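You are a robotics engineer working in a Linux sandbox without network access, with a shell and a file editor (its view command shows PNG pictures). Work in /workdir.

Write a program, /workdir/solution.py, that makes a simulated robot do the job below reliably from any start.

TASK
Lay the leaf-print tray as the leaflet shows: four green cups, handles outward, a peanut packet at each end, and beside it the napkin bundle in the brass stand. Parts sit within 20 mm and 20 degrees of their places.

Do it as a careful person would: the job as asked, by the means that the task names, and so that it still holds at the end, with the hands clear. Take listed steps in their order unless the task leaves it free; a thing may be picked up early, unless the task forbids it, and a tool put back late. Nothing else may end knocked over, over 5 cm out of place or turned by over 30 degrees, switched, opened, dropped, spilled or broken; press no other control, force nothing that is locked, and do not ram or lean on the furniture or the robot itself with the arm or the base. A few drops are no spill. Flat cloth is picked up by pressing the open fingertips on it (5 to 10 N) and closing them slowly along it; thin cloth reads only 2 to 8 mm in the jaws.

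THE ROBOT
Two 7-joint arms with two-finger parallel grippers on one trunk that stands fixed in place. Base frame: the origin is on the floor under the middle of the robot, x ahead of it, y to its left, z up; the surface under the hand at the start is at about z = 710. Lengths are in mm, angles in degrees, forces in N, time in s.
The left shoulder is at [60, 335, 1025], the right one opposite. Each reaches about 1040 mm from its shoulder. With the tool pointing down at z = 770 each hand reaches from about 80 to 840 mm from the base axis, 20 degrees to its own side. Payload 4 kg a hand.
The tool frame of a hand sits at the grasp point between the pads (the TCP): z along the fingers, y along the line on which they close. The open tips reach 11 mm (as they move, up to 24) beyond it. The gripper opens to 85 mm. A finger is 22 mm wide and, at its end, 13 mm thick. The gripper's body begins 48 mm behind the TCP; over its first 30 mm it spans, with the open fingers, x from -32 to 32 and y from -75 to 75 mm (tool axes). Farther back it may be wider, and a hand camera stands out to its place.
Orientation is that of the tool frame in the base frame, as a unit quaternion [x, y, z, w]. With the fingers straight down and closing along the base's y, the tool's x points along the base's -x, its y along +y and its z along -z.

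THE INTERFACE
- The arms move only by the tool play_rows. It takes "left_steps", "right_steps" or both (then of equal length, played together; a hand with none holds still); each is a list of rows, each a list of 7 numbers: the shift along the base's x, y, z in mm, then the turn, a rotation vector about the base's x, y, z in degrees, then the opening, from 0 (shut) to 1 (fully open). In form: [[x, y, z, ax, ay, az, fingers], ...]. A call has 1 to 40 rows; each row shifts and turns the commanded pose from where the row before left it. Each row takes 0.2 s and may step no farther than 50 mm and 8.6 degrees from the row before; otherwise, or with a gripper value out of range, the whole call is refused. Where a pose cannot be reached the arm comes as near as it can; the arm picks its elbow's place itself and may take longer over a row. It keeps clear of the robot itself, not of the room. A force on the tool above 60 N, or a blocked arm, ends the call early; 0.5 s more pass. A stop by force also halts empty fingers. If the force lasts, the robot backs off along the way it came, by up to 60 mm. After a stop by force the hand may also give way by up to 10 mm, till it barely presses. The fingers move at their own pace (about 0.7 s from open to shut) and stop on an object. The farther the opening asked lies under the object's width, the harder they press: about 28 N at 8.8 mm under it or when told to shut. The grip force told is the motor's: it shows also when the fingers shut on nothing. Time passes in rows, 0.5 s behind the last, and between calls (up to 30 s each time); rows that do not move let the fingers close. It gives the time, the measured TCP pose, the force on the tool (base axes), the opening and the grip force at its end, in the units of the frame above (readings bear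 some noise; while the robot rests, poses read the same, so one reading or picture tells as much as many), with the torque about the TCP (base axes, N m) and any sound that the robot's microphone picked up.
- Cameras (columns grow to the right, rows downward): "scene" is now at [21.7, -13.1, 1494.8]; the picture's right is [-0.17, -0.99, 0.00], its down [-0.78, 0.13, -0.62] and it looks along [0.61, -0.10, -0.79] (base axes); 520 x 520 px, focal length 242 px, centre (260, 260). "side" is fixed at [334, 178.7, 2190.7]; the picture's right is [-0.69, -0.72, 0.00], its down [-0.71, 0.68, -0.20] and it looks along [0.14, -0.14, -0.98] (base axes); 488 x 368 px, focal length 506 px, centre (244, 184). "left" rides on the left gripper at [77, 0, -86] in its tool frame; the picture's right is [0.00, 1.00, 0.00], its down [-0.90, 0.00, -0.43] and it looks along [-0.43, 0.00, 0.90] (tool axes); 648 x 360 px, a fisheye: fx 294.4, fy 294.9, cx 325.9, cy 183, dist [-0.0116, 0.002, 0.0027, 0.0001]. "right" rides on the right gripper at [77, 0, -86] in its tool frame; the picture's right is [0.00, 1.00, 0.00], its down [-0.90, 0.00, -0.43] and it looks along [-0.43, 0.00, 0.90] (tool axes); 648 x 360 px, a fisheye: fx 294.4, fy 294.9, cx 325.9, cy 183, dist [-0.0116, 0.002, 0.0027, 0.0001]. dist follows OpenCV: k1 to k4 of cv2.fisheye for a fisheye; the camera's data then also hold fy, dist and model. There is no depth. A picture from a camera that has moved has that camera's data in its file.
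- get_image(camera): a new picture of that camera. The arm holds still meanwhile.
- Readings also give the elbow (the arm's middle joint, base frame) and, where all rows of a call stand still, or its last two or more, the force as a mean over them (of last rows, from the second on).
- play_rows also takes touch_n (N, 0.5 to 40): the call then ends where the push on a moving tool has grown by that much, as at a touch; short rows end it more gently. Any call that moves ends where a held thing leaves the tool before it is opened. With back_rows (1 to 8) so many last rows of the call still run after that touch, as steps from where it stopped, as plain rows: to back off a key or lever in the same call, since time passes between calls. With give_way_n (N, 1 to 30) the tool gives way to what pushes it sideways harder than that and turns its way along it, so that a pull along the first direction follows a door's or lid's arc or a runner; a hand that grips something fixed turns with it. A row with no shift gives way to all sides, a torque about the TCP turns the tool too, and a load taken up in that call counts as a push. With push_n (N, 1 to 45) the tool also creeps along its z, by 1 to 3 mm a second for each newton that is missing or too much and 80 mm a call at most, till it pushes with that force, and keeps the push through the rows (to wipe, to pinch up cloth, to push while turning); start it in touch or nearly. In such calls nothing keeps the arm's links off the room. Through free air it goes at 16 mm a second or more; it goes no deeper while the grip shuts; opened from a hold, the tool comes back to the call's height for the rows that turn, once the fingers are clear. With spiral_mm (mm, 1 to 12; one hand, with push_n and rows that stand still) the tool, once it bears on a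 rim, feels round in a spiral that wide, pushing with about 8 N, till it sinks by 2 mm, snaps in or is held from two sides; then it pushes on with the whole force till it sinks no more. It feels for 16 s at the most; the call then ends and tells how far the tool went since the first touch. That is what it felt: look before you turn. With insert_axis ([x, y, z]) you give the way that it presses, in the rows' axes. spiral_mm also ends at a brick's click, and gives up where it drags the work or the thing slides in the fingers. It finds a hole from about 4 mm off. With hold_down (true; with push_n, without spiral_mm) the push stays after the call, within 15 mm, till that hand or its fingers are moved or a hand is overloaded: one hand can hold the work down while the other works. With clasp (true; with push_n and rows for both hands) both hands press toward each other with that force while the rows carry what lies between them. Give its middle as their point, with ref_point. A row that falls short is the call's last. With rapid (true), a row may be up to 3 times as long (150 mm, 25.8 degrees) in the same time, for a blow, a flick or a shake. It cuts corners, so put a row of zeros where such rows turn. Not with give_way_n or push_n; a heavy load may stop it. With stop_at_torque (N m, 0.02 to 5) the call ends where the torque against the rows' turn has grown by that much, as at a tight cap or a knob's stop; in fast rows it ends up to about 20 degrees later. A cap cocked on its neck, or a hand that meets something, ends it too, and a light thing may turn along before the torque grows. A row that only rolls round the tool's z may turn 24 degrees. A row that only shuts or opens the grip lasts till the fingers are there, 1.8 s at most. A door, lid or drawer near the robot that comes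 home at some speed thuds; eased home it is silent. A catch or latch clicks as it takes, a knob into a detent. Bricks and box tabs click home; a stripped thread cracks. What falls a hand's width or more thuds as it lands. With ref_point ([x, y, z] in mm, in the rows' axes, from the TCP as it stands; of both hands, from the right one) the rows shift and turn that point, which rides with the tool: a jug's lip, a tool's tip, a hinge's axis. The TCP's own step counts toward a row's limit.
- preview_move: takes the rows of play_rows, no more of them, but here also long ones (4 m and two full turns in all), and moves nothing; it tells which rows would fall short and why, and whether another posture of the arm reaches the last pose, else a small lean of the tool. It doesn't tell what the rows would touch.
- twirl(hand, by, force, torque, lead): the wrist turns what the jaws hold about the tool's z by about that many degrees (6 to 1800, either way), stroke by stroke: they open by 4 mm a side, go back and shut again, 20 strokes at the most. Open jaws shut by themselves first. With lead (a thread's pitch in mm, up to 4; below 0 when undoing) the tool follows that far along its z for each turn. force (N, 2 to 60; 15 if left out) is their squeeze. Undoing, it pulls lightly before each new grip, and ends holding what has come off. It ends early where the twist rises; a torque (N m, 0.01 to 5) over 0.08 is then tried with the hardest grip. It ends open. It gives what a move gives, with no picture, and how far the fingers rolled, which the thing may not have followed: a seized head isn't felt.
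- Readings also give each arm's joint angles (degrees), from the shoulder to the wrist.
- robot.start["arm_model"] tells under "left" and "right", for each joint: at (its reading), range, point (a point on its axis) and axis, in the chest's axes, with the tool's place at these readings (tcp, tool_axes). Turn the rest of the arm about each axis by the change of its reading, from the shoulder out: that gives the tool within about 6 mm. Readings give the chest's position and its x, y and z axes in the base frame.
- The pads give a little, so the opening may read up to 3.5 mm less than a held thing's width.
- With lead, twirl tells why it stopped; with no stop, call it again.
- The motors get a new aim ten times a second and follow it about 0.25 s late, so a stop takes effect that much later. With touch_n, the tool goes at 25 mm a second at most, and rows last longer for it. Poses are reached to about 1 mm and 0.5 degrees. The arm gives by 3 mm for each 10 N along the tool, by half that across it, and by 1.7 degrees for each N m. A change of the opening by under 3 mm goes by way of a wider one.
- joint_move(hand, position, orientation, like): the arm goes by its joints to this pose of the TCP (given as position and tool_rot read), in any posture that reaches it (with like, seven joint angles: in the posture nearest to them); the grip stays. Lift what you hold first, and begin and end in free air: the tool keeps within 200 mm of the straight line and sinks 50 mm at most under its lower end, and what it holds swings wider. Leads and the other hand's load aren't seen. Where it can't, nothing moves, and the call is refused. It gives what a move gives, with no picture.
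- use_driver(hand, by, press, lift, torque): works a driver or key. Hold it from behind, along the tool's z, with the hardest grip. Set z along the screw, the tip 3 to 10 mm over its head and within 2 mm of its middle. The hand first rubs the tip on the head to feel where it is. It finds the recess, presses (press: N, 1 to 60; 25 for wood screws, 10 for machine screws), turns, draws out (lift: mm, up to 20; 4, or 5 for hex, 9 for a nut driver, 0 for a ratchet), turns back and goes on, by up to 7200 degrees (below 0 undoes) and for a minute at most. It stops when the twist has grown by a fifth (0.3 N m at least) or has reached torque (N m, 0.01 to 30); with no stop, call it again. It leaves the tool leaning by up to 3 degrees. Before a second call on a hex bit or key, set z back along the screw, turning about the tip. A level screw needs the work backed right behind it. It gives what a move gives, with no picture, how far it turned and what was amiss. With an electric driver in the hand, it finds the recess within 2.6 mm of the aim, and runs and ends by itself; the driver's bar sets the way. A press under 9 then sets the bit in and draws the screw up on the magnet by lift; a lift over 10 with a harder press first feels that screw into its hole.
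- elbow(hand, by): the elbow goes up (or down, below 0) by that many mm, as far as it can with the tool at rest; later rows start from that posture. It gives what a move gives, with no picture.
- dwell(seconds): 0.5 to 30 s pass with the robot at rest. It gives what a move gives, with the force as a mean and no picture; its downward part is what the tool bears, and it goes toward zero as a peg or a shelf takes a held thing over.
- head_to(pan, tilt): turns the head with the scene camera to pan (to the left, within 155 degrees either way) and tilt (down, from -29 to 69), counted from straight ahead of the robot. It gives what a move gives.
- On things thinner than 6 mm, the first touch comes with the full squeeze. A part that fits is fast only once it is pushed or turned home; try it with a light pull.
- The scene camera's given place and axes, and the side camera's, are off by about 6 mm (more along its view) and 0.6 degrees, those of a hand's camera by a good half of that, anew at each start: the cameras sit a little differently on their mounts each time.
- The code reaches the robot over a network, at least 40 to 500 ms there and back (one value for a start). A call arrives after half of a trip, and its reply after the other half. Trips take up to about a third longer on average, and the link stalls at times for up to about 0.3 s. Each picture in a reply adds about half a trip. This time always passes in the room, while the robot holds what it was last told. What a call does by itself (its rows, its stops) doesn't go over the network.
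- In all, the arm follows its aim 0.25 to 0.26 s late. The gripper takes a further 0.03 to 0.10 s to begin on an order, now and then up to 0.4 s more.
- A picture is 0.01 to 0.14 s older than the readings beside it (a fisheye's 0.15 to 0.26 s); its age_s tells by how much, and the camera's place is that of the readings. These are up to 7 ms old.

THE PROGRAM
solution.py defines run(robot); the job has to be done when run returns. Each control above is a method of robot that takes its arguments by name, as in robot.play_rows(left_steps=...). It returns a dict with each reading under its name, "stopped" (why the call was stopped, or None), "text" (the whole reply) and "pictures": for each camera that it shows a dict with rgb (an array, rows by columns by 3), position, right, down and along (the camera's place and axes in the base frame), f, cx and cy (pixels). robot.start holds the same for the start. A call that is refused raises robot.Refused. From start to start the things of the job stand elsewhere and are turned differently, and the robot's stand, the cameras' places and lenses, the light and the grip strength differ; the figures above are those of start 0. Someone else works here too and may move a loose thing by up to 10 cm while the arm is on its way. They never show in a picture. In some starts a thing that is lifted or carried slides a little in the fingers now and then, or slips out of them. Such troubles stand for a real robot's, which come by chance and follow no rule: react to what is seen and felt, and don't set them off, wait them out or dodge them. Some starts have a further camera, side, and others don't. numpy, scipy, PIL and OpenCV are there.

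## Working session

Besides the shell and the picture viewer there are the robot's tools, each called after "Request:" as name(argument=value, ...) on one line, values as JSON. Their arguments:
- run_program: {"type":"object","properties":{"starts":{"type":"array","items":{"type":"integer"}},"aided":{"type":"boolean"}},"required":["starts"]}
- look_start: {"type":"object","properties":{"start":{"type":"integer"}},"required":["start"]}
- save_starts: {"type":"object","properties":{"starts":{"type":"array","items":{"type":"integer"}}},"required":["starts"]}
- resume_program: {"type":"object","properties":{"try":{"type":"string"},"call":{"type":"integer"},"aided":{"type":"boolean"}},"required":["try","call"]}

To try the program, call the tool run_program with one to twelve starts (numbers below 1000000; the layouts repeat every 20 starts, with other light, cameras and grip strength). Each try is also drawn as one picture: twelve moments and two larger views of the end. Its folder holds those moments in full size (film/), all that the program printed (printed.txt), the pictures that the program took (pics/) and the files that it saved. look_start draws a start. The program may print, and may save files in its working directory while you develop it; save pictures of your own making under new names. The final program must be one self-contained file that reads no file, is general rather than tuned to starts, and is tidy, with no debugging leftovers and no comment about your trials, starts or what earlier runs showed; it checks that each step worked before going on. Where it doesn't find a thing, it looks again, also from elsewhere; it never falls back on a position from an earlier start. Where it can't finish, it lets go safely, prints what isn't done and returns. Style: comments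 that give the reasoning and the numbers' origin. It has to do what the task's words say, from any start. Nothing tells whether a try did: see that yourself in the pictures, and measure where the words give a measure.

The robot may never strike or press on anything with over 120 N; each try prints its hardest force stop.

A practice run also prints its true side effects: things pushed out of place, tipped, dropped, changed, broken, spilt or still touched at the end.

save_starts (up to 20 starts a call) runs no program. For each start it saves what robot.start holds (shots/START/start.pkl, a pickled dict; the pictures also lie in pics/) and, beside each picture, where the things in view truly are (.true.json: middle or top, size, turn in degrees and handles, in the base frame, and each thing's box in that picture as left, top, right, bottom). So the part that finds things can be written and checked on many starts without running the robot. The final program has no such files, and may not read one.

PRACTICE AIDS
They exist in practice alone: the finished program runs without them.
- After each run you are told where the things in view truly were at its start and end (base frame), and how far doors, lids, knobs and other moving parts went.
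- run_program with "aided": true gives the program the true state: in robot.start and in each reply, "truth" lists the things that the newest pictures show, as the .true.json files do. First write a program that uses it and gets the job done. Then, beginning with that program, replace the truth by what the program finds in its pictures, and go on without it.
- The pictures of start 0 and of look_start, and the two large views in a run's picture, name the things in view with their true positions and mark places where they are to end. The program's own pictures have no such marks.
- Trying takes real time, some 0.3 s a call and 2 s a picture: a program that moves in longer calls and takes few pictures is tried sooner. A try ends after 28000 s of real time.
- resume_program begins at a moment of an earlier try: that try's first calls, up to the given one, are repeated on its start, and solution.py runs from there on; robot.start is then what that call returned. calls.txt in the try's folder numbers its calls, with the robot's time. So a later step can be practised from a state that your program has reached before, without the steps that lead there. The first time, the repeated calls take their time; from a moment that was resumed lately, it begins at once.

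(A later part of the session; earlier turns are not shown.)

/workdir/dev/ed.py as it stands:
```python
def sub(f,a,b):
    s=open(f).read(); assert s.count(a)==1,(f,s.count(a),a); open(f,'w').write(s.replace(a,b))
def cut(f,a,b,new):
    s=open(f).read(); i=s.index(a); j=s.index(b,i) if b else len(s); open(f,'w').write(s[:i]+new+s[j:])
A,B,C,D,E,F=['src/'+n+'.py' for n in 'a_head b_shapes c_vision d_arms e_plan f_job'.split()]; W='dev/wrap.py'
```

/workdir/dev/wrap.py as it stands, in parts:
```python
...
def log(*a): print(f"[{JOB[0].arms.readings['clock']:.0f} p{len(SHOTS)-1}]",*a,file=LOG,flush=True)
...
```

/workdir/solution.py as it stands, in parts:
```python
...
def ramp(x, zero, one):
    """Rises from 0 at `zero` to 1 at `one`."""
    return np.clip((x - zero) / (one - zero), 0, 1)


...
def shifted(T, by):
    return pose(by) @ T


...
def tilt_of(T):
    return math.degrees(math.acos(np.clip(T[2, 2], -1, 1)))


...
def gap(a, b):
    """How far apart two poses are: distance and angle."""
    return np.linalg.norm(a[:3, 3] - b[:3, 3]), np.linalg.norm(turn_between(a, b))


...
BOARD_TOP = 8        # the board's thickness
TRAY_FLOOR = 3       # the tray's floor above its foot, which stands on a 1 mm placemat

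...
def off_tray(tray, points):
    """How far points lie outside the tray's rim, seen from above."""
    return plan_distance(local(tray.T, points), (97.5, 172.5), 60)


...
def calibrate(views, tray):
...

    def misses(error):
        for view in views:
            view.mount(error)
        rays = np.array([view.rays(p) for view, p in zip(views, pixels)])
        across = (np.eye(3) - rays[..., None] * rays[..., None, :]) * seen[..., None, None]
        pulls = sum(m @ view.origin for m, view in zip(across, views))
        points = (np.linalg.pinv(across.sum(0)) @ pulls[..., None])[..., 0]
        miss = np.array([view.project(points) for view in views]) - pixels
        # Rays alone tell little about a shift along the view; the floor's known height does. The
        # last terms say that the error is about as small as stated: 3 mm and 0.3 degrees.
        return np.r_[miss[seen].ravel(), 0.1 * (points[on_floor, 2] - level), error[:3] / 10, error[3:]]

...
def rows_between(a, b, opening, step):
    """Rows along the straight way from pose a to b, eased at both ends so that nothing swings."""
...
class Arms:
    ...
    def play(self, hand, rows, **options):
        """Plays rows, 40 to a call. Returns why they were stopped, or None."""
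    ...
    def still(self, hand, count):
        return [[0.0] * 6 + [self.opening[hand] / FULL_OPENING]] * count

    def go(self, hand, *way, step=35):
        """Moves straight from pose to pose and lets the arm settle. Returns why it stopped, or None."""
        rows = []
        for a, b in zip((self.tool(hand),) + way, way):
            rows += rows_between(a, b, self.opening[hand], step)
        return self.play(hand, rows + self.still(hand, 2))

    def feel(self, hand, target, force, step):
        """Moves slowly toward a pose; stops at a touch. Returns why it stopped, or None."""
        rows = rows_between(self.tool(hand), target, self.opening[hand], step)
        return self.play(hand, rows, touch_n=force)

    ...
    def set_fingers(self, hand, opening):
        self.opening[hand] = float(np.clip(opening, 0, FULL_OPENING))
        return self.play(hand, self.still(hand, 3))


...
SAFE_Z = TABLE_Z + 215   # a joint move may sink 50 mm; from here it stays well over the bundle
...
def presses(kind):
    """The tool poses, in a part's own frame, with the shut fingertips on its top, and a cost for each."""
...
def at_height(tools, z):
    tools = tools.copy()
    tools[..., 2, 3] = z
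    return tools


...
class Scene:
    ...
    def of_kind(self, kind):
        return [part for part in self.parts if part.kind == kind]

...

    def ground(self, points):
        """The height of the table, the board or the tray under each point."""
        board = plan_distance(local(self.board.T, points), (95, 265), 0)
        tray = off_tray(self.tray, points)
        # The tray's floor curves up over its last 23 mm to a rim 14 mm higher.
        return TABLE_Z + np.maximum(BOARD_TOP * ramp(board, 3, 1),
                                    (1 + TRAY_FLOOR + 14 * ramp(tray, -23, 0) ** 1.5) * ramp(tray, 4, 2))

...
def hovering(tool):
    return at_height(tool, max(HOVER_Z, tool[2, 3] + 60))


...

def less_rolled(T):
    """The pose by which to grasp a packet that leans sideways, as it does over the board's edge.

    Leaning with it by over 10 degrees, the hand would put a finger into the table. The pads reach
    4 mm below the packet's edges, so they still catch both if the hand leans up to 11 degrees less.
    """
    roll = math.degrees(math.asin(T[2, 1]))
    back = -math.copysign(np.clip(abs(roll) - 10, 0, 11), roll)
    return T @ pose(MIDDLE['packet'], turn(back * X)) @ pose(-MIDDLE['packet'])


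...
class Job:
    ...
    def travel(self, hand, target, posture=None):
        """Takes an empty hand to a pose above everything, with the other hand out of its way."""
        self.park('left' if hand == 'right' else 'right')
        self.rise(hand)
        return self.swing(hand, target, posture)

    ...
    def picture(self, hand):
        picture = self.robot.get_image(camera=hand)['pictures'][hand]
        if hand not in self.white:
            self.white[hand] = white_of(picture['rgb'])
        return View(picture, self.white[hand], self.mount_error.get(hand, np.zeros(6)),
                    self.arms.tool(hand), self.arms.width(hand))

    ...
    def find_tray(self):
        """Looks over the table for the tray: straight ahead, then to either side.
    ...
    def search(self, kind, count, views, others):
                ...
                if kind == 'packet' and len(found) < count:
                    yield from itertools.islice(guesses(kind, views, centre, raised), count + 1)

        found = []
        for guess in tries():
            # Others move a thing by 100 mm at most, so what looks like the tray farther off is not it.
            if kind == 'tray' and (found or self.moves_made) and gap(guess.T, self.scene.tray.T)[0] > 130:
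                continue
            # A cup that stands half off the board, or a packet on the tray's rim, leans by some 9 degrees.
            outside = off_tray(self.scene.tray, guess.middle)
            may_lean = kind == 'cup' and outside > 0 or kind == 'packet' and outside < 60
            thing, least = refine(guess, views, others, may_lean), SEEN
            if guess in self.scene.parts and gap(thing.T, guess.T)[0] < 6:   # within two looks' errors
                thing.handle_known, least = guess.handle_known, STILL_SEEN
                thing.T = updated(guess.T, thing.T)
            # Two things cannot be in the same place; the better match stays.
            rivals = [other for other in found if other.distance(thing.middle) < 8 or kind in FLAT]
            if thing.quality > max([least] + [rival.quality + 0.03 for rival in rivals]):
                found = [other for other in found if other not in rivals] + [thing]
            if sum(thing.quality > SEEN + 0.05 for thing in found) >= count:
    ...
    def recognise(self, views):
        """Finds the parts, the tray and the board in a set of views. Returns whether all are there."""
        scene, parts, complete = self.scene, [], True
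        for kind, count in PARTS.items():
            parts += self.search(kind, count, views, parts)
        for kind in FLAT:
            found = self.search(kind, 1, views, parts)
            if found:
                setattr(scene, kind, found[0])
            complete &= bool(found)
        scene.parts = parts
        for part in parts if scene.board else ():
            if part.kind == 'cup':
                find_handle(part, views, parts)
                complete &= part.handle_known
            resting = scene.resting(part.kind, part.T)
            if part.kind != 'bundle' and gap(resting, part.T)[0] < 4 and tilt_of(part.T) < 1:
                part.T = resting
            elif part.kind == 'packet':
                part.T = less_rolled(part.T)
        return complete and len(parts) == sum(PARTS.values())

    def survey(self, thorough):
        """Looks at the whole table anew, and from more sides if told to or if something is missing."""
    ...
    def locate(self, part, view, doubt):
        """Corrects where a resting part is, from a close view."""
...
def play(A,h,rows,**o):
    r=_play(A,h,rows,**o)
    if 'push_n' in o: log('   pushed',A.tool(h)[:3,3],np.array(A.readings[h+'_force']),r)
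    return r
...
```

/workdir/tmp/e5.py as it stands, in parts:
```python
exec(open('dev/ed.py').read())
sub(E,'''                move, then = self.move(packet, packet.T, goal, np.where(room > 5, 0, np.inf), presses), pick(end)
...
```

Request:
run_program(starts=[11,16,3,9,18,2], aided=true)

```text
start 11: the program ran to its end; ended at 1522 s after 683 calls; force stops 0; side effects: none; picture: runs/032_start11/film.png
truly, at the start (base frame, mm): green cup middle [563.0, -202.0, 750.0], turned -68.0 degrees; green cup middle [536.0, -395.0, 748.0], turned 15.0 degrees; green cup middle [374.0, -206.0, 749.0], turned 38.0 degrees; green cup middle [356.0, -362.0, 744.0], turned 170.0 degrees; peanut packet middle [486.0, 137.0, 728.0], turned -109.0 degrees; peanut packet middle [475.0, 23.0, 728.0], turned -92.0 degrees; brass napkin stand middle [475.0, -47.0, 752.0], turned 0.0 degrees; napkin bundle middle [475.0, -105.0, 770.0], turned 0.0 degrees; snack board middle [475.0, -120.0, 727.0], turned -90.0 degrees; leaflet middle [814.0, 227.0, 830.0], turned -89.0 degrees; teaspoon middle [700.0, -525.0, 717.0], turned 5.0 degrees; teaspoon middle [705.0, -575.0, 717.0], turned -4.0 degrees; placemat middle [757.0, -175.0, 710.0]; leaf-print serving tray middle [762.0, -172.0, 719.0], turned -89.0 degrees
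truly, at the end (base frame, mm): green cup middle [816.0, -170.0, 746.0], turned 3.0 degrees; green cup middle [810.0, -92.0, 746.0], turned 6.0 degrees; green cup middle [703.0, -100.0, 746.0], turned 178.0 degrees; green cup middle [709.0, -176.0, 746.0], turned -177.0 degrees; peanut packet middle [791.0, -289.0, 730.0], turned -84.0 degrees; peanut packet middle [756.0, -24.0, 724.0], turned -87.0 degrees; brass napkin stand middle [779.0, -402.0, 745.0], turned 3.0 degrees; napkin bundle middle [777.0, -403.0, 767.0], turned 4.0 degrees; paper napkin middle [677.0, 611.0, 742.0]; paper napkin middle [682.0, 602.0, 743.0]; paper napkin middle [681.0, 614.0, 743.0]; zip bag middle [690.0, 613.0, 739.0]; snack packet middle [712.0, 527.0, 743.0], turned 89.0 degrees; napkin holder middle [672.0, 654.0, 727.0], turned 39.0 degrees; snack packet middle [712.0, 526.0, 724.0], turned 90.0 degrees
Looking again: no hold of the packet
first [] [(765, -171, 719, -89, 0)]
Looking again: no hold of the packet
Looking again: no hold of the packet
Looking again: no hold of the packet
Looking again: no hold of the packet
0 ['1 of 2 packet(s) not in place'] 11 moves 4 setbacks [(762, -138, 719, -86, 0)]
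Not done: 1 of 2 packet(s) not in place
clock 1522.4 pics 159

start 16: the program ran to its end; ended at 1095 s after 451 calls; force stops 0; side effects: none; picture: runs/032_start16/film.png
truly, at the start (base frame, mm): green cup middle [736.0, -200.0, 749.0], turned -137.0 degrees; green cup middle [704.0, -299.0, 750.0], turned 161.0 degrees; green cup middle [518.0, -164.0, 745.0], turned 114.0 degrees; green cup middle [515.0, -341.0, 745.0], turned 104.0 degrees; peanut packet middle [614.0, 172.0, 728.0], turned 91.0 degrees; peanut packet middle [634.0, 63.0, 728.0], turned -92.0 degrees; brass napkin stand middle [634.0, -7.0, 752.0], turned 0.0 degrees; napkin bundle middle [633.0, -65.0, 770.0], turned 0.0 degrees; snack board middle [633.0, -80.0, 727.0], turned -90.0 degrees
truly, at the end (base frame, mm): green cup middle [863.0, -81.0, 746.0], turned -178.0 degrees; green cup middle [861.0, -159.0, 746.0], turned 177.0 degrees; green cup middle [964.0, -78.0, 746.0], turned 2.0 degrees; green cup middle [968.0, -157.0, 746.0], turned 3.0 degrees; peanut packet middle [913.0, -4.0, 724.0], turned -88.0 degrees; peanut packet middle [917.0, -230.0, 724.0], turned -83.0 degrees; brass napkin stand middle [923.0, -385.0, 744.0], turned 2.0 degrees; napkin bundle middle [924.0, -384.0, 766.0], turned 2.0 degrees
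first [] [(916, -121, 719, -88, 0)]
Looking again: no hold of the packet
0 [] 2 moves 1 setbacks [(916, -121, 719, -88, 0)]
sabotage no hold of the packet
1 [] 1 moves 0 setbacks [(917, -121, 720, -89, 0)]
2 [] 0 moves 0 setbacks [(917, -121, 720, -89, 0)]
The tray is laid.
clock 1095.2 pics 102

start 3: the program ran to its end; ended at 659 s after 281 calls; force stops 0; side effects: none; picture: runs/032_start3/film.png
truly, at the start (base frame, mm): green cup middle [626.0, -181.0, 750.0], turned 33.0 degrees; green cup middle [573.0, -406.0, 744.0], turned -119.0 degrees; green cup middle [458.0, -222.0, 750.0], turned 178.0 degrees; green cup middle [453.0, -355.0, 750.0], turned -138.0 degrees; peanut packet middle [525.0, 107.0, 728.0], turned -87.0 degrees; peanut packet middle [525.0, 23.0, 728.0], turned -92.0 degrees; brass napkin stand middle [525.0, -47.0, 752.0], turned 0.0 degrees; napkin bundle middle [525.0, -105.0, 770.0], turned 0.0 degrees; snack board middle [525.0, -120.0, 727.0], turned -90.0 degrees; teaspoon middle [750.0, -525.0, 717.0], turned 5.0 degrees; placemat middle [807.0, -175.0, 710.0]; leaf-print serving tray middle [812.0, -172.0, 719.0], turned -89.0 degrees; teaspoon middle [755.0, -575.0, 717.0], turned -4.0 degrees
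truly, at the end (base frame, mm): green cup middle [866.0, -208.0, 746.0], turned 3.0 degrees; green cup middle [863.0, -131.0, 746.0], turned 3.0 degrees; green cup middle [759.0, -133.0, 746.0], turned 179.0 degrees; green cup middle [762.0, -211.0, 746.0], turned 180.0 degrees; peanut packet middle [817.0, -287.0, 724.0], turned -88.0 degrees; peanut packet middle [815.0, -60.0, 724.0], turned -86.0 degrees; brass napkin stand middle [822.0, -438.0, 744.0], turned 2.0 degrees; napkin bundle middle [823.0, -439.0, 766.0], turned 2.0 degrees
first [] [(814, -172, 720, -88, 0)]
0 [] 0 moves 0 setbacks [(814, -172, 720, -88, 0)]
1 [] 0 moves 0 setbacks [(814, -172, 720, -88, 0)]
2 [] 0 moves 0 setbacks [(814, -172, 720, -88, 0)]
The tray is laid.
clock 659.4 pics 67

start 9: the program ran to its end; ended at 1330 s after 647 calls; force stops 0; side effects: none; picture: runs/032_start9/film.png
truly, at the start (base frame, mm): green cup middle [481.0, -142.0, 750.0], turned 125.0 degrees; green cup middle [450.0, -296.0, 746.0], turned -12.0 degrees; green cup middle [337.0, -92.0, 750.0], turned 31.0 degrees; green cup middle [352.0, -255.0, 750.0], turned 102.0 degrees; peanut packet middle [507.0, 246.0, 728.0], turned -58.0 degrees; peanut packet middle [411.0, 132.0, 728.0], turned -93.0 degrees; brass napkin stand middle [410.0, 62.0, 752.0], turned -1.0 degrees; napkin bundle middle [408.0, 4.0, 770.0], turned -1.0 degrees; snack board middle [408.0, -11.0, 727.0], turned -91.0 degrees; placemat middle [708.0, -74.0, 710.0]; leaf-print serving tray middle [712.0, -72.0, 720.0], turned -88.0 degrees; teaspoon middle [650.0, -425.0, 717.0], turned 5.0 degrees; leaflet middle [780.0, 322.0, 830.0], turned -90.0 degrees; teaspoon middle [655.0, -475.0,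 717.0], turned -4.0 degrees
truly, at the end (base frame, mm): green cup middle [762.0, -20.0, 746.0], turned 6.0 degrees; green cup middle [665.0, -110.0, 746.0], turned -169.0 degrees; green cup middle [660.0, -31.0, 746.0], turned -176.0 degrees; green cup middle [773.0, -98.0, 746.0], turned 5.0 degrees; peanut packet middle [701.0, 48.0, 724.0], turned -87.0 degrees; peanut packet middle [724.0, -176.0, 724.0], turned -79.0 degrees; brass napkin stand middle [734.0, -326.0, 744.0], turned 4.0 degrees; napkin bundle middle [733.0, -327.0, 766.0], turned 4.0 degrees; snack packet middle [661.0, 627.0, 743.0], turned 89.0 degrees; paper napkin middle [632.0, 702.0, 743.0]; paper napkin middle [631.0, 714.0, 743.0]; snack packet middle [661.0, 626.0, 724.0], turned 90.0 degrees; teaspoon middle [655.0, -475.0, 717.0], turned -4.0 degrees; zip bag middle [640.0, 713.0, 739.0]; teaspoon middle [650.0, -425.0, 717.0], turned 5.0 degrees; napkin holder middle [621.0, 754.0, 727.0], turned 39.0 degrees
Looking again: no hold of the packet
first [] [(713, -71, 720, -88, 0)]
0 [] 5 moves 0 setbacks [(717, -65, 720, -86, 0)]
sabotage no hold of the packet
sabotage the cup is not where it was
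1 [] 0 moves 0 setbacks [(716, -58, 719, -85, 0)]
Looking again: no hold of the packet
2 [] 3 moves 1 setbacks [(717, -68, 720, -85, 0)]
The tray is laid.
clock 1329.9 pics 141

start 18: the program ran to its end; ended at 1586 s after 748 calls; force stops 0; side effects: none; picture: runs/032_start18/film.png
truly, at the start (base frame, mm): green cup middle [558.0, -123.0, 750.0], turned 95.0 degrees; green cup middle [597.0, -259.0, 745.0], turned -66.0 degrees; green cup middle [386.0, -88.0, 750.0], turned -128.0 degrees; green cup middle [450.0, -288.0, 750.0], turned -101.0 degrees; peanut packet middle [475.0, 207.0, 728.0], turned -87.0 degrees; peanut packet middle [475.0, 123.0, 728.0], turned -92.0 degrees; brass napkin stand middle [475.0, 53.0, 752.0], turned 0.0 degrees; napkin bundle middle [475.0, -5.0, 770.0], turned 0.0 degrees; snack board middle [475.0, -20.0, 727.0], turned -90.0 degrees; leaflet middle [839.0, 327.0, 830.0], turned -91.0 degrees
truly, at the end (base frame, mm): green cup middle [832.0, -131.0, 746.0], turned 1.0 degrees; green cup middle [830.0, -52.0, 746.0], turned 0.0 degrees; green cup middle [726.0, -51.0, 746.0], turned 176.0 degrees; green cup middle [725.0, -128.0, 746.0], turned 179.0 degrees; peanut packet middle [770.0, -207.0, 724.0], turned -90.0 degrees; peanut packet middle [775.0, 20.0, 724.0], turned -93.0 degrees; brass napkin stand middle [770.0, -353.0, 744.0], turned -1.0 degrees; napkin bundle middle [771.0, -354.0, 766.0], turned -1.0 degrees; snack packet middle [712.0, 627.0, 743.0], turned 89.0 degrees; paper napkin middle [682.0, 702.0, 743.0]
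first [] [(765, -71, 719, -88, 0)]
0 [] 3 moves 0 setbacks [(765, -71, 719, -88, 0)]
Looking again: no hold of the packet
Looking again: no hold of the packet
Looking again: no hold of the packet
Looking again: no hold of the packet
1 [] 9 moves 4 setbacks [(774, -93, 720, -91, 0), (774, -96, 720, -91, 0)]
2 [] 2 moves 0 setbacks [(776, -91, 720, -90, 0)]
The tray is laid.
clock 1586.3 pics 160

start 2: the program ran to its end; ended at 737 s after 346 calls; force stops 0; side effects: none; picture: runs/032_start2/film.png
truly, at the start (base frame, mm): green cup middle [586.0, -120.0, 750.0], turned -104.0 degrees; green cup middle [633.0, -244.0, 745.0], turned -51.0 degrees; green cup middle [444.0, -80.0, 750.0], turned 48.0 degrees; green cup middle [452.0, -232.0, 750.0], turned 74.0 degrees; peanut packet middle [580.0, 261.0, 724.0], turned -19.0 degrees; peanut packet middle [534.0, 126.0, 728.0], turned -95.0 degrees; brass napkin stand middle [530.0, 56.0, 752.0], turned -3.0 degrees; napkin bundle middle [527.0, -2.0, 770.0], turned -3.0 degrees; snack board middle [527.0, -17.0, 727.0], turned -93.0 degrees; leaflet middle [880.0, 325.0, 830.0], turned -89.0 degrees
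truly, at the end (base frame, mm): green cup middle [759.0, -32.0, 746.0], turned 179.0 degrees; green cup middle [866.0, -29.0, 746.0], turned 0.0 degrees; green cup middle [865.0, -109.0, 746.0], turned -4.0 degrees; green cup middle [761.0, -109.0, 746.0], turned 179.0 degrees; peanut packet middle [810.0, 44.0, 724.0], turned -88.0 degrees; peanut packet middle [818.0, -183.0, 724.0], turned -89.0 degrees; brass napkin stand middle [819.0, -333.0, 744.0], turned 1.0 degrees; napkin bundle middle [818.0, -333.0, 766.0], turned 1.0 degrees
first [] [(813, -71, 720, -89, 0)]
0 [] 1 moves 0 setbacks [(814, -71, 719, -89, 0)]
1 [] 0 moves 0 setbacks [(814, -71, 719, -89, 0)]
2 [] 0 moves 0 setbacks [(814, -71, 719, -89, 0)]
The tray is laid.
clock 737.5 pics 81
```

```bash
cd /workdir && cat > dev/lg2.sh <<'E'
#!/bin/bash
# packet-recovery part of an experiment's log
awk '/CASE/{on=0; if($0~/True/)print} /SABOTAGE/{on=1} on' $1/log.txt | grep -v "lowered True\|  grip \|  held \|recognise\|failed pick\|SABOT\|bundle\|stand" | grep -v "]      \(cup\|board\|packet\)" | awk '/]      tray/{k=$5 $6 $7; if(k==p)next; p=k} {print}' | grep -v "touch \[" | sed 's/, turned/ t/; s/, leaning/ l/; s/  */ /g; s/packet at //; s/\. / /g; s/\.\]/]/g; s/ yaw [-0-9]* tip/ tip/; s/truetilt/tt/; s/^\[[0-9]* /[/' | cut -c1-${W:-140}
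E
for s in 11 18; do echo == $s; bash dev/lg2.sh runs/032_start$s | head -70; done
```

```text
== 11
[p60] CASE rimend True
[p62] CASE nearside True
[p69] tray at (763, -171, 712) t 1 l 0 q0.51 err [-1.6 -0.2 1.1] yaw 0 tt 0
[p69] MOVE (780, -321, 719) t -5 l 12 -> [760.6 -57.2 719.8] tip 8 | right pitch 26 tcp [ 1.8 0 28.5] cost 2.5 room [11.1 6.8] 3s
[p70] close (780, -321, 719) t -5 l 12 q0.56 err [-2.2 -0.6 -0.3] yaw -0 tt 25
[p70] SETBACK no hold of the packet
[p75] tray at (763, -162, 711) t 2 l 0 q0.51 err [-2.2 0.2 1 ] yaw -0 tt 0
[p75] MOVE (628, -71, 715) t 1 l 15 -> [759 -47.8 728 ] tip 15 | left pitch 39 tcp [ 1.8 0 25.5] cost 2.8 room [18.8 11.2] 3s
[p80] close (626, -74, 715) t 3 l 15 q0.58 err [-3.6 -1.3 -0.3] yaw -0 tt 13
[p82] close (759, -48, 714) t 2 l 0 q0.63 err [-3 -0.8 -0.5] yaw 1 tt 0
[p82] MOVE (783, -315, 720) t -1 l 16 -> [ 766.6 -275.7 719.8] tip 8 | right pitch 19 tcp [ 6.5 0 27.7] cost 4.7 room [2.8 9.4] 7s
[p83] close (783, -315, 720) t -1 l 16 q0.50 err [-2.1 -0.4 -0.7] yaw -0 tt 28
[p83] SETBACK no hold of the packet
[p88] tray at (761, -153, 711) t 3 l 0 q0.50 err [-2.2 0.1 -0.1] yaw -0 tt 0
[p107] MOVE (784, -307, 721) t 4 l 18 -> [ 766.3 -266.6 728 ] tip 15 | right pitch 37 tcp [-1.8 0 28.5] cost 6.1 room [ 2.2 11.3] 7s
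[p108] close (784, -307, 721) t 4 l 18 q0.54 err [-2.3 -0.5 0.5] yaw 0 tt 30
[p108] SETBACK no hold of the packet
[p113] tray at (758, -144, 712) t 4 l 0 q0.48 err [-2 1 0] yaw -0 tt 0
[p113] MOVE (786, -299, 721) t 6 l 19 -> [ 765.1 -257.8 728 ] tip 15 | right pitch 22 tcp [-41.5 0 27.7] cost 9.0 room [-0.7 6.7] 24s
[p114] close (786, -299, 721) t 6 l 19 q0.52 err [-3.1 -0.2 0.4] yaw 0 tt 32
[p114] SETBACK no hold of the packet
[p119] tray at (760, -137, 712) t 4 l 0 q0.50 err [-1.8 0.6 1.4] yaw -0 tt 0
[p138] tray at (760, -138, 712) t 4 l 0 q0.50 err [-2.1 0.5 1.3] yaw -0 tt 0
[p143] tray at (760, -137, 712) t 4 l 0 q0.50 err [-2 0.7 1.4] yaw -0 tt 0
[p153] tray at (760, -138, 712) t 4 l 0 q0.50 err [-1.9 0.5 1.2] yaw -0 tt 0
[p158] tray at (760, -137, 712) t 4 l 0 q0.50 err [-1.9 0.6 1.2] yaw -0 tt 0
[p158] ROUND END ['1 of 2 packet(s) not in place'] [(762, -138, 719, -86, 0)] [(756, -24, 724, -87, 0), (791, -289, 730, -84, 31)]
== 18
[p55] CASE nearside True
[p57] CASE corner True
[p64] tray at (764, -72, 712) t 1 l 0 q0.52 err [-1.3 -0.9 1.2] yaw -1 tt 0
[p64] MOVE (634, -181, 716) t 159 l 11 -> [ 766.6 -185.9 728 ] tip 15 | right pitch 4 tcp [ 6.5 0 24.7] cost 2.4 room [14.3 9 ] 3s
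[p65] close (634, -181, 716) t 159 l 11 q0.71 err [ 0.5 -1.5 0.9] yaw -0 tt 12
[p67] close (763, -187, 714) t 2 l 0 q0.72 err [-2.7 -2.4 -0.5] yaw -0 tt 0
[p67] MOVE (718, 36, 716) t 18 l 8 -> [518.9 188.6 718.5] tip 0 | right pitch 20 tcp [37.8 0 28.5] cost 10.6 room [ 0.6 23.9] 21s
[p68] close (718, 36, 716) t 18 l 8 q0.69 err [-2.2 -1.5 -0.1] yaw -0 tt 7
[p70] close (519, 189, 718) t -20 l 0 q0.61 err [-2.1 -0.4 -0.5] yaw 1 tt 0
[p70] MOVE (519, 189, 718) t -20 l 0 -> [760.7 42.1 728 ] tip 15 | right pitch 42 tcp [ 6.6 0 25 ] cost 2.5 room [10 7.9] 1s
[p71] close (519, 189, 718) t -20 l 0 q0.67 err [-2.1 -0.4 -0.5] yaw 1 tt 0
[p73] close (761, 42, 714) t 1 l 0 q0.68 err [-3.3 -1.9 -0.5] yaw 0 tt 0
[p78] ROUND END [] [(765, -71, 719, -88, 0)] [(764, 44, 724, -89, 0), (766, -185, 724, -88, 0)]
[p78] CASE rimend True
[p80] CASE corner True
[p87] MOVE (764, -216, 717) t 7 l 10 -> [ 766.6 -186.2 719.8] tip 8 | right pitch 13 tcp [ 6.5 0 27.7] cost 3.0 room [8.5 7.8] 2s
[p88] close (764, -216, 717) t 7 l 10 q0.66 err [-1.7 -1.4 -0.2] yaw -0 tt 11
[p90] close (765, -190, 714) t 2 l 0 q0.71 err [-2.8 -1.6 -0.5] yaw -0 tt 0
[p90] MOVE (728, 43, 717) t 17 l 0 -> [760.8 41.8 724 ] tip 15 | left pitch 24 tcp [25.8 0 28.5] cost 5.3 room [6.5 6 ] 7s
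[p91] close (728, 43, 717) t 17 l 0 q0.71 err [-2.6 -2.6 1.7] yaw -1 tt 4
[p91] SETBACK no hold of the packet
[p96] tray at (764, -77, 712) t 2 l 0 q0.50 err [-1.1 -0.7 1.3] yaw -0 tt 0
[p96] MOVE (727, 38, 717) t 18 l 0 -> [518.7 188.6 718.3] tip 0 | right pitch 24 tcp [25.8 0 28.5] cost 6.9 room [ 5.7 23.2] 7s
[p97] close (727, 38, 717) t 18 l 0 q0.71 err [-2.2 -1.5 1.7] yaw -1 tt 5
[p97] SETBACK no hold of the packet
[p102] tray at (765, -82, 712) t 2 l 0 q0.52 err [-1.4 -0.2 0.6] yaw 0 tt 0
[p102] MOVE (729, 33, 716) t 11 l 5 -> [759.2 32.7 715.8] tip 5 | right pitch 28 tcp [-2.6 0 45.5] cost 3.9 room [-7.5 -1.1] 0s SLIDE
[p103] close (729, 33, 716) t 11 l 5 q0.68 err [-2.2 -2 0.2] yaw 0 tt 4
[p103] pushed [759.6 28.9 760.2] [-0.2 -0.3 3.2] None
[p104] close (760, 30, 715) t 11 l 0 q0.66 err [-3 -2.4 0.4] yaw -0 tt 0
[p109] tray at (772, -90, 712) t -1 l 0 q0.53 err [-0.8 -1.1 0.5] yaw -1 tt 0
[p128] MOVE (760, 30, 717) t 11 l 0 -> [773.7 23.8 719.8] tip 8 | left pitch 24 tcp [13.8 0 28.5] cost 4.6 room [7.2 6.4] 7s
[p129] close (760, 30, 717) t 11 l 0 q0.65 err [-3 -2.4 2.2] yaw -0 tt 0
[p129] stop play_rows row 2 (left hand): the held thing left the tool [775.8 29.6 753 ] [-0.4 -0.7 0.7]
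[p129] SETBACK no hold of the packet
[p134] tray at (773, -93, 712) t -1 l 0 q0.51 err [-1.4 -0.1 0.5] yaw 0 tt 0
[p134] MOVE (762, 24, 715) t 10 l 0 -> [774.5 20.8 719.8] tip 8 | left pitch 24 tcp [13.8 0 28.5] cost 7.5 room [4.3 7.2] 7s
[p135] close (762, 24, 715) t 10 l 0 q0.64 err [-2.1 -1.3 0.8] yaw -0 tt 0
[p135] stop play_rows row 1 (left hand): the held thing left the tool [776.6 23 752.8] [ 0.2 -0.3 -0.1]
[p135] SETBACK no hold of the packet
[p140] tray at (773, -96, 712) t -1 l 0 q0.52 err [-0.6 -0.3 0.4] yaw 0 tt 0
[p140] ROUND END [] [(774, -93, 720, -91, 0), (774, -96, 720, -91, 0)] [(764, 25, 724, -80, 0), (765, 22, 724, -80, 0), (772, -209, 724, -91
[p140] CASE bycups True
[p142] CASE turned True
[p149] tray at (773, -97, 712) t -1 l 0 q0.52 err [-0.7 -0.7 0.2] yaw 0 tt 0
[p149] MOVE (788, 33, 719) t -51 l 7 -> [775.2 17.3 728 ] tip 15 | left pitch 23 tcp [ 1.8 0 25.5] cost 2.8 room [ 9.9 11.2] 2s
[p150] close (788, 33, 719) t -51 l 7 q0.78 err [-2.2 -0.4 1 ] yaw -1 tt 9
[p152] close (773, 14, 714) t -3 l 0 q0.66 err [-1.2 -0.7 -0.5] yaw -0 tt 0
[p152] MOVE (760, -197, 714) t -0 l 0 -> [ 767.6 -209.6 714 ] tip 0 | right pitch 30 tcp [-1.8 -1.8 45.5] cost 4.5 room [-7.8 7.1] 12s SLIDE
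[p153] close (760, -197, 714) t -0 l 0 q0.69 err [-1.9 -1.6 -0.5] yaw -0 tt 0
[p153] pushed [ 768.6 -208.5 759.7] [-0.4 0.7 5.1] None
[p154] close (768, -210, 714) t -0 l 0 q0.74 err [-2.4 -2.6 -0.5] yaw -0 tt 0
[p159] tray at (775, -91, 712) t -0 l 0 q0.53 err [-0.9 -0.5 0.6] yaw -0 tt 0
[p159] ROUND END [] [(776, -91, 720, -90, 0)] [(770, -207, 724, -90, 0), (775, 20, 724, -93, 0)]
```

```bash
cd /workdir && python3 - <<'E'
exec(open('dev/ed.py').read())
cut(F,"def less_rolled","def miss","")
sub(F,"""            elif part.kind == 'packet':
                part.T = less_rolled(part.T)
""","")
cut(F,"            # A cup that stands half off","            thing, least","""            # A cup that stands half off the board leans by 9 degrees or more, as does a part on the rim.
            may_lean = (kind == 'cup' and off_tray(self.scene.tray, guess.middle) > 0
                        or self.scene.on_rim(guess))
""")
sub(F,"""            resting = scene.resting(part.kind, part.T)
            if part.kind != 'bundle' and gap(resting, part.T)[0] < 4 and tilt_of(part.T) < 1:
                part.T = resting
""","""            # On level ground a part's height is known better than it is seen.
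            resting = scene.resting(part.kind, part.T)
            level = part.kind != 'bundle' and tilt_of(part.T) < 1 and not scene.on_rim(part)
            if level and gap(resting, part.T)[0] < 4:
                part.T = resting
""")
sub(E,"    def ground(self, points):",'''    def on_rim(self, part):
        """Whether some of a part is over the slope along the tray's rim."""
        outside = off_tray(self.tray, part.corners)
        return outside.min() < 0 and outside.max() > -RIM

    def ground(self, points):''')
sub(E,"""        # The tray's floor curves up over its last 23 mm to a rim 14 mm higher.
""","")
sub(E,"ramp(tray, -23, 0)","ramp(tray, -RIM, 0)")
sub(B,"TRAY_FLOOR = 3 ","RIM = 23             # over so much the tray's floor curves up to its edge, 14 mm higher\nTRAY_FLOOR = 3 ")
s=open(B).read().split('\n'); i=[k for k,l in enumerate(s) if l.startswith('RIM =')][0]; s[i],s[i+1]=s[i+1],s[i]; open(B,'w').write('\n'.join(s))
E
cat > dev/x8.py <<'E'

# ---- experiment: what moves the tray in a slide
def lay(J):
    J.scene.tray=J.find_tray(); J.survey(False); sc=J.scene; A=J.arms; h='right'
    def tr(tag):
        out=J.robot.get_image(camera=h); t=[t for t in out['truth'] if 'tray' in t['name']]; p=[t for t in out['truth'] if 'peanut' in t['name']]
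        print(tag,[(x['centre'],x['yaw'],x['tilt']) for x in t],[x['centre'] for x in p if x['centre'][1]<-200],np.array(A.readings[h+'_force']),A.tool(h)[2,3].round(1))
    p=min(sc.of_kind('packet'),key=lambda p:p.T[1,3]); g=presses('packet')[0][0]
    J.travel(h,at_height(p.T@g,SAFE_Z))
    for F,d in ((4,(0,0,0)),(4,(-15,0,0)),(4,(15,0,0)),(2,(-15,0,0)),(2,(15,0,0)),(1.2,(-15,0,0)),(1.2,(15,0,0))):
        tool=p.T@g; A.opening[h]=85; A.go(h,hovering(tool)); J.locate(p,J.picture(h),8); tool=p.T@g; tr(f'{F} {d} before')
        A.set_fingers(h,0); A.go(h,shifted(tool,7*Z)); A.feel(h,shifted(tool,-8*Z),min(F,2.5),1.2); tr('  touched')
        A.play(h,rows_between(tool,shifted(tool,np.array(d)),0,3)+A.still(h,1),push_n=F); tr('  slid')
        A.go(h,hovering(A.tool(h)),step=12); p.T=shifted(p.T,np.array(d))
    tr('end')
Job.lay_tray=lay
E
cat src/*.py dev/wrap_light.py dev/x8.py > solution.py && python3 -c "import solution" && rm -f log.txt; tail -3 runs/032_start3/calls.txt
```

```text
279 654.1 s play_rows
280 654.2 s get_image
281 659.4 s joint_move
```

Request:
resume_program(try="032_start3", call=280, aided=true)

```text
start 3: the program ran to its end; ended at 833 s after 106 calls; force stops 0; side effects: none; picture: runs/033_start3/film.png
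truly, at the start (base frame, mm): green cup middle [626.0, -181.0, 750.0], turned 33.0 degrees; green cup middle [573.0, -406.0, 744.0], turned -119.0 degrees; green cup middle [458.0, -222.0, 750.0], turned 178.0 degrees; green cup middle [453.0, -355.0, 750.0], turned -138.0 degrees; peanut packet middle [525.0, 107.0, 728.0], turned -87.0 degrees; peanut packet middle [525.0, 23.0, 728.0], turned -92.0 degrees; brass napkin stand middle [525.0, -47.0, 752.0], turned 0.0 degrees; napkin bundle middle [525.0, -105.0, 770.0], turned 0.0 degrees; snack board middle [525.0, -120.0, 727.0], turned -90.0 degrees; teaspoon middle [750.0, -525.0, 717.0], turned 5.0 degrees; placemat middle [807.0, -175.0, 710.0]; leaf-print serving tray middle [812.0, -172.0, 719.0], turned -89.0 degrees; teaspoon middle [755.0, -575.0, 717.0], turned -4.0 degrees
truly, at the end (base frame, mm): green cup middle [867.0, -192.0, 746.0], turned -1.0 degrees; green cup middle [869.0, -114.0, 746.0], turned 0.0 degrees; green cup middle [765.0, -110.0, 746.0], turned 175.0 degrees; green cup middle [762.0, -189.0, 746.0], turned 177.0 degrees; peanut packet middle [804.0, -276.0, 724.0], turned -94.0 degrees; peanut packet middle [821.0, -40.0, 724.0], turned -91.0 degrees; brass napkin stand middle [822.0, -438.0, 744.0], turned 2.0 degrees; napkin bundle middle [823.0, -440.0, 766.0], turned 2.0 degrees
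4 (0, 0, 0) before [([815.0, -171.0, 720.0], -89.0, 0)] [[817.0, -287.0, 724.0]] [0.  0.2 0.9] 877.7
  touched [([816.0, -170.0, 719.0], -89.0, 0)] [[818.0, -286.0, 724.0]] [-0.2 -0.3  2. ] 757.5
  slid [([816.0, -166.0, 719.0], -89.0, 0)] [[817.0, -287.0, 724.0]] [-0.1  1.2  3.9] 757.6
4 (-15, 0, 0) before [([817.0, -165.0, 719.0], -89.0, 0)] [[816.0, -287.0, 724.0]] [-0.4  0.1  1.1] 788.0
  touched [([817.0, -165.0, 719.0], -89.0, 0)] [[816.0, -287.0, 724.0]] [ 0.7 -0.4 -0.4] 772.8
  slid [([817.0, -165.0, 719.0], -89.0, 0)] [[816.0, -287.0, 724.0]] [0.  0.  0.2] 760.3
4 (15, 0, 0) before [([817.0, -165.0, 719.0], -89.0, 0)] [[816.0, -287.0, 724.0]] [-0.3  0.2 -0.2] 860.0
  touched [([817.0, -165.0, 720.0], -88.0, 0)] [[817.0, -287.0, 724.0]] [0.2 0.  0.9] 757.7
  slid [([818.0, -163.0, 719.0], -88.0, 0)] [[817.0, -287.0, 724.0]] [ 0.7 -0.3  2.9] 757.6
2 (-15, 0, 0) before [([818.0, -162.0, 719.0], -89.0, 0)] [[816.0, -286.0, 724.0]] [-0.7  0.2  0.4] 790.4
  touched [([818.0, -162.0, 719.0], -89.0, 0)] [[816.0, -286.0, 724.0]] [0.  0.4 0.6] 757.7
  slid [([817.0, -160.0, 720.0], -90.0, 0)] [[807.0, -284.0, 724.0]] [-0.1  0.1  3. ] 757.6
2 (15, 0, 0) before [([817.0, -160.0, 720.0], -90.0, 0)] [[807.0, -284.0, 724.0]] [ 0.7 -0.9  0.1] 859.6
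  touched [([817.0, -160.0, 720.0], -90.0, 0)] [[807.0, -284.0, 724.0]] [0.4 0.4 0.2] 758.3
  slid [([817.0, -159.0, 719.0], -90.0, 0)] [[806.0, -280.0, 724.0]] [ 0.2  0.3 -0.2] 757.8
1.2 (-15, 0, 0) before [([817.0, -159.0, 720.0], -90.0, 0)] [[806.0, -280.0, 724.0]] [-0.5 -0.8 -0.4] 789.1
  touched [([817.0, -158.0, 720.0], -90.0, 0)] [[807.0, -280.0, 724.0]] [-0.1 -0.7 -0.1] 757.9
  slid [([817.0, -157.0, 719.0], -91.0, 0)] [[802.0, -279.0, 724.0]] [-0.3  1.6  1.8] 757.7
1.2 (15, 0, 0) before [([817.0, -157.0, 719.0], -92.0, 0)] [[802.0, -279.0, 724.0]] [0.5 0.4 0.7] 860.7
  touched [([817.0, -156.0, 719.0], -92.0, 0)] [[802.0, -278.0, 724.0]] [0.1 1.4 0.1] 758.1
  slid [([818.0, -153.0, 719.0], -92.0, 0)] [[805.0, -277.0, 724.0]] [-0.1  0.2  1.2] 757.7
end [([818.0, -152.0, 720.0], -92.0, 0)] [[804.0, -276.0, 724.0]] [-0.7  0.1 -0.1] 786.9
The tray is laid.
clock 833.0 pics 38
```

```bash
cd /workdir && grep "stop\|text\|close" runs/033_start3/log.txt | cut -c1-200 | head -24; tail -32 runs/033_start3/calls.txt | tr '\n' ';'
```

```text
[706 p8]    text right hand out of reach, approached as far as the arm can: row 10 (row 10: joint 4 at its end (1 is at the shoulder); short by 8.0 mm and 1.0 degrees)
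[709 p9]    close packet at (816, -289, 712), turned 2, leaning 0 q0.70 err [-1.2 -1.7 -2.9] yaw -0 truetilt 0
[712 p10]    text right hand out of reach, approached as far as the arm can: row 3 (row 3: joint 4 at its end (1 is at the shoulder); short by 17.0 mm and 1.0 degrees)
[714 p10]    text right hand out of reach, approached as far as the arm can: row 30 (row 30: joint 4 at its end (1 is at the shoulder); short by 3.0 mm and 0.0 degrees)
[734 p12]    text right hand out of reach, approached as far as the arm can: row 4 (row 4: joint 4 at its end (1 is at the shoulder); short by 11.0 mm and 0.0 degrees)
[735 p12]    text right hand out of reach, approached as far as the arm can: row 2 (row 2: joint 4 at its end (1 is at the shoulder); short by 8.0 mm and 0.0 degrees)
[736 p13]    close packet at (812, -289, 712), turned 1, leaning 0 q0.62 err [-3.6 -1.5 -2.8] yaw -0 truetilt 0
[739 p14]    text right hand out of reach, approached as far as the arm can: row 2 (row 2: joint 4 at its end (1 is at the shoulder); short by 10.0 mm and 1.0 degrees)
[740 p14]    text right hand out of reach, approached as far as the arm can: row 11 (row 11: joint 4 at its end (1 is at the shoulder); short by 3.0 mm and 1.0 degrees)
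[750 p17]    close packet at (812, -288, 712), turned 1, leaning 0 q0.71 err [-3.9 -1.3 -2.8] yaw -0 truetilt 0
[753 p18]    text right hand out of reach, approached as far as the arm can: row 2 (row 2: joint 4 at its end (1 is at the shoulder); short by 9.0 mm and 1.0 degrees)
[763 p18]    stop play_rows row 37 (right hand): touch [ 802.3 -288.6  757.7] [0.2 0.  0.9]
[771 p19]    text right hand out of reach, approached as far as the arm can: row 1 (row 1: joint 4 at its end (1 is at the shoulder); short by 1.0 mm and 0.0 degrees)
[772 p20]    text right hand out of reach, approached as far as the arm can: row 5 (row 5: joint 4 at its end (1 is at the shoulder); short by 12.0 mm and 0.0 degrees)
[774 p20]    text right hand out of reach, approached as far as the arm can: row 2 (row 2: joint 4 at its end (1 is at the shoulder); short by 13.0 mm and 1.0 degrees)
[774 p21]    close packet at (812, -288, 712), turned 1, leaning 1 q0.64 err [-4.3 -1.6 -2.8] yaw 0 truetilt 0
[777 p22]    text right hand out of reach, approached as far as the arm can: row 2 (row 2: joint 4 at its end (1 is at the shoulder); short by 10.0 mm and 1.0 degrees)
[778 p22]    stop play_rows row 27 (right hand): touch [ 804.5 -289.3  757.7] [0.  0.4 0.6]
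[790 p24]    text right hand out of reach, approached as far as the arm can: row 3 (row 3: joint 4 at its end (1 is at the shoulder); short by 4.0 mm and 1.0 degrees)
[791 p25]    close packet at (803, -285, 712), turned 0, leaning 1 q0.64 err [-4.5 -0.8 -2.8] yaw 0 truetilt 0
[796 p26]    text right hand out of reach, approached as far as the arm can: row 3 (row 3: joint 4 at its end (1 is at the shoulder); short by 3.0 mm and 0.0 degrees)
[797 p27]    text right hand out of reach, approached as far as the arm can: row 2 (row 2: joint 4 at its end (1 is at the shoulder); short by 3.0 mm and 0.0 degrees)
[798 p28]    text right hand out of reach, approached as far as the arm can: row 4 (row 4: joint 4 at its end (1 is at the shoulder); short by 11.0 mm and 0.0 degrees)
[800 p28]    text right hand out of reach, approached as far as the arm can: row 2 (row 2: joint 4 at its end (1 is at the shoulder); short by 8.0 mm and 0.0 degrees)
353 791.3 s get_image;354 791.5 s get_image;355 793.6 s play_rows;356 796.0 s play_rows;357 797.3 s play_rows;358 797.4 s get_image;359 798.5 s play_rows;360 798.6 s get_image;361 800.1 s play_rows;362 801.1 s play_rows;363 801.5 s get_image;364 801.7 s get_image;365 803.8 s play_rows;366 805.7 s play_rows;367 807.4 s play_rows;368 807.5 s get_image;369 809.4 s play_rows;370 809.5 s get_image;371 813.0 s play_rows;372 815.7 s play_rows;373 815.8 s get_image;374 816.0 s get_image;375 818.1 s play_rows;376 820.4 s play_rows;377 822.2 s play_rows;378 822.3 s get_image;379 823.4 s play_rows;380 823.5 s get_image;381 825.2 s play_rows;382 825.4 s get_image;383 826.7 s play_rows;384 833.0 s joint_move;
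```

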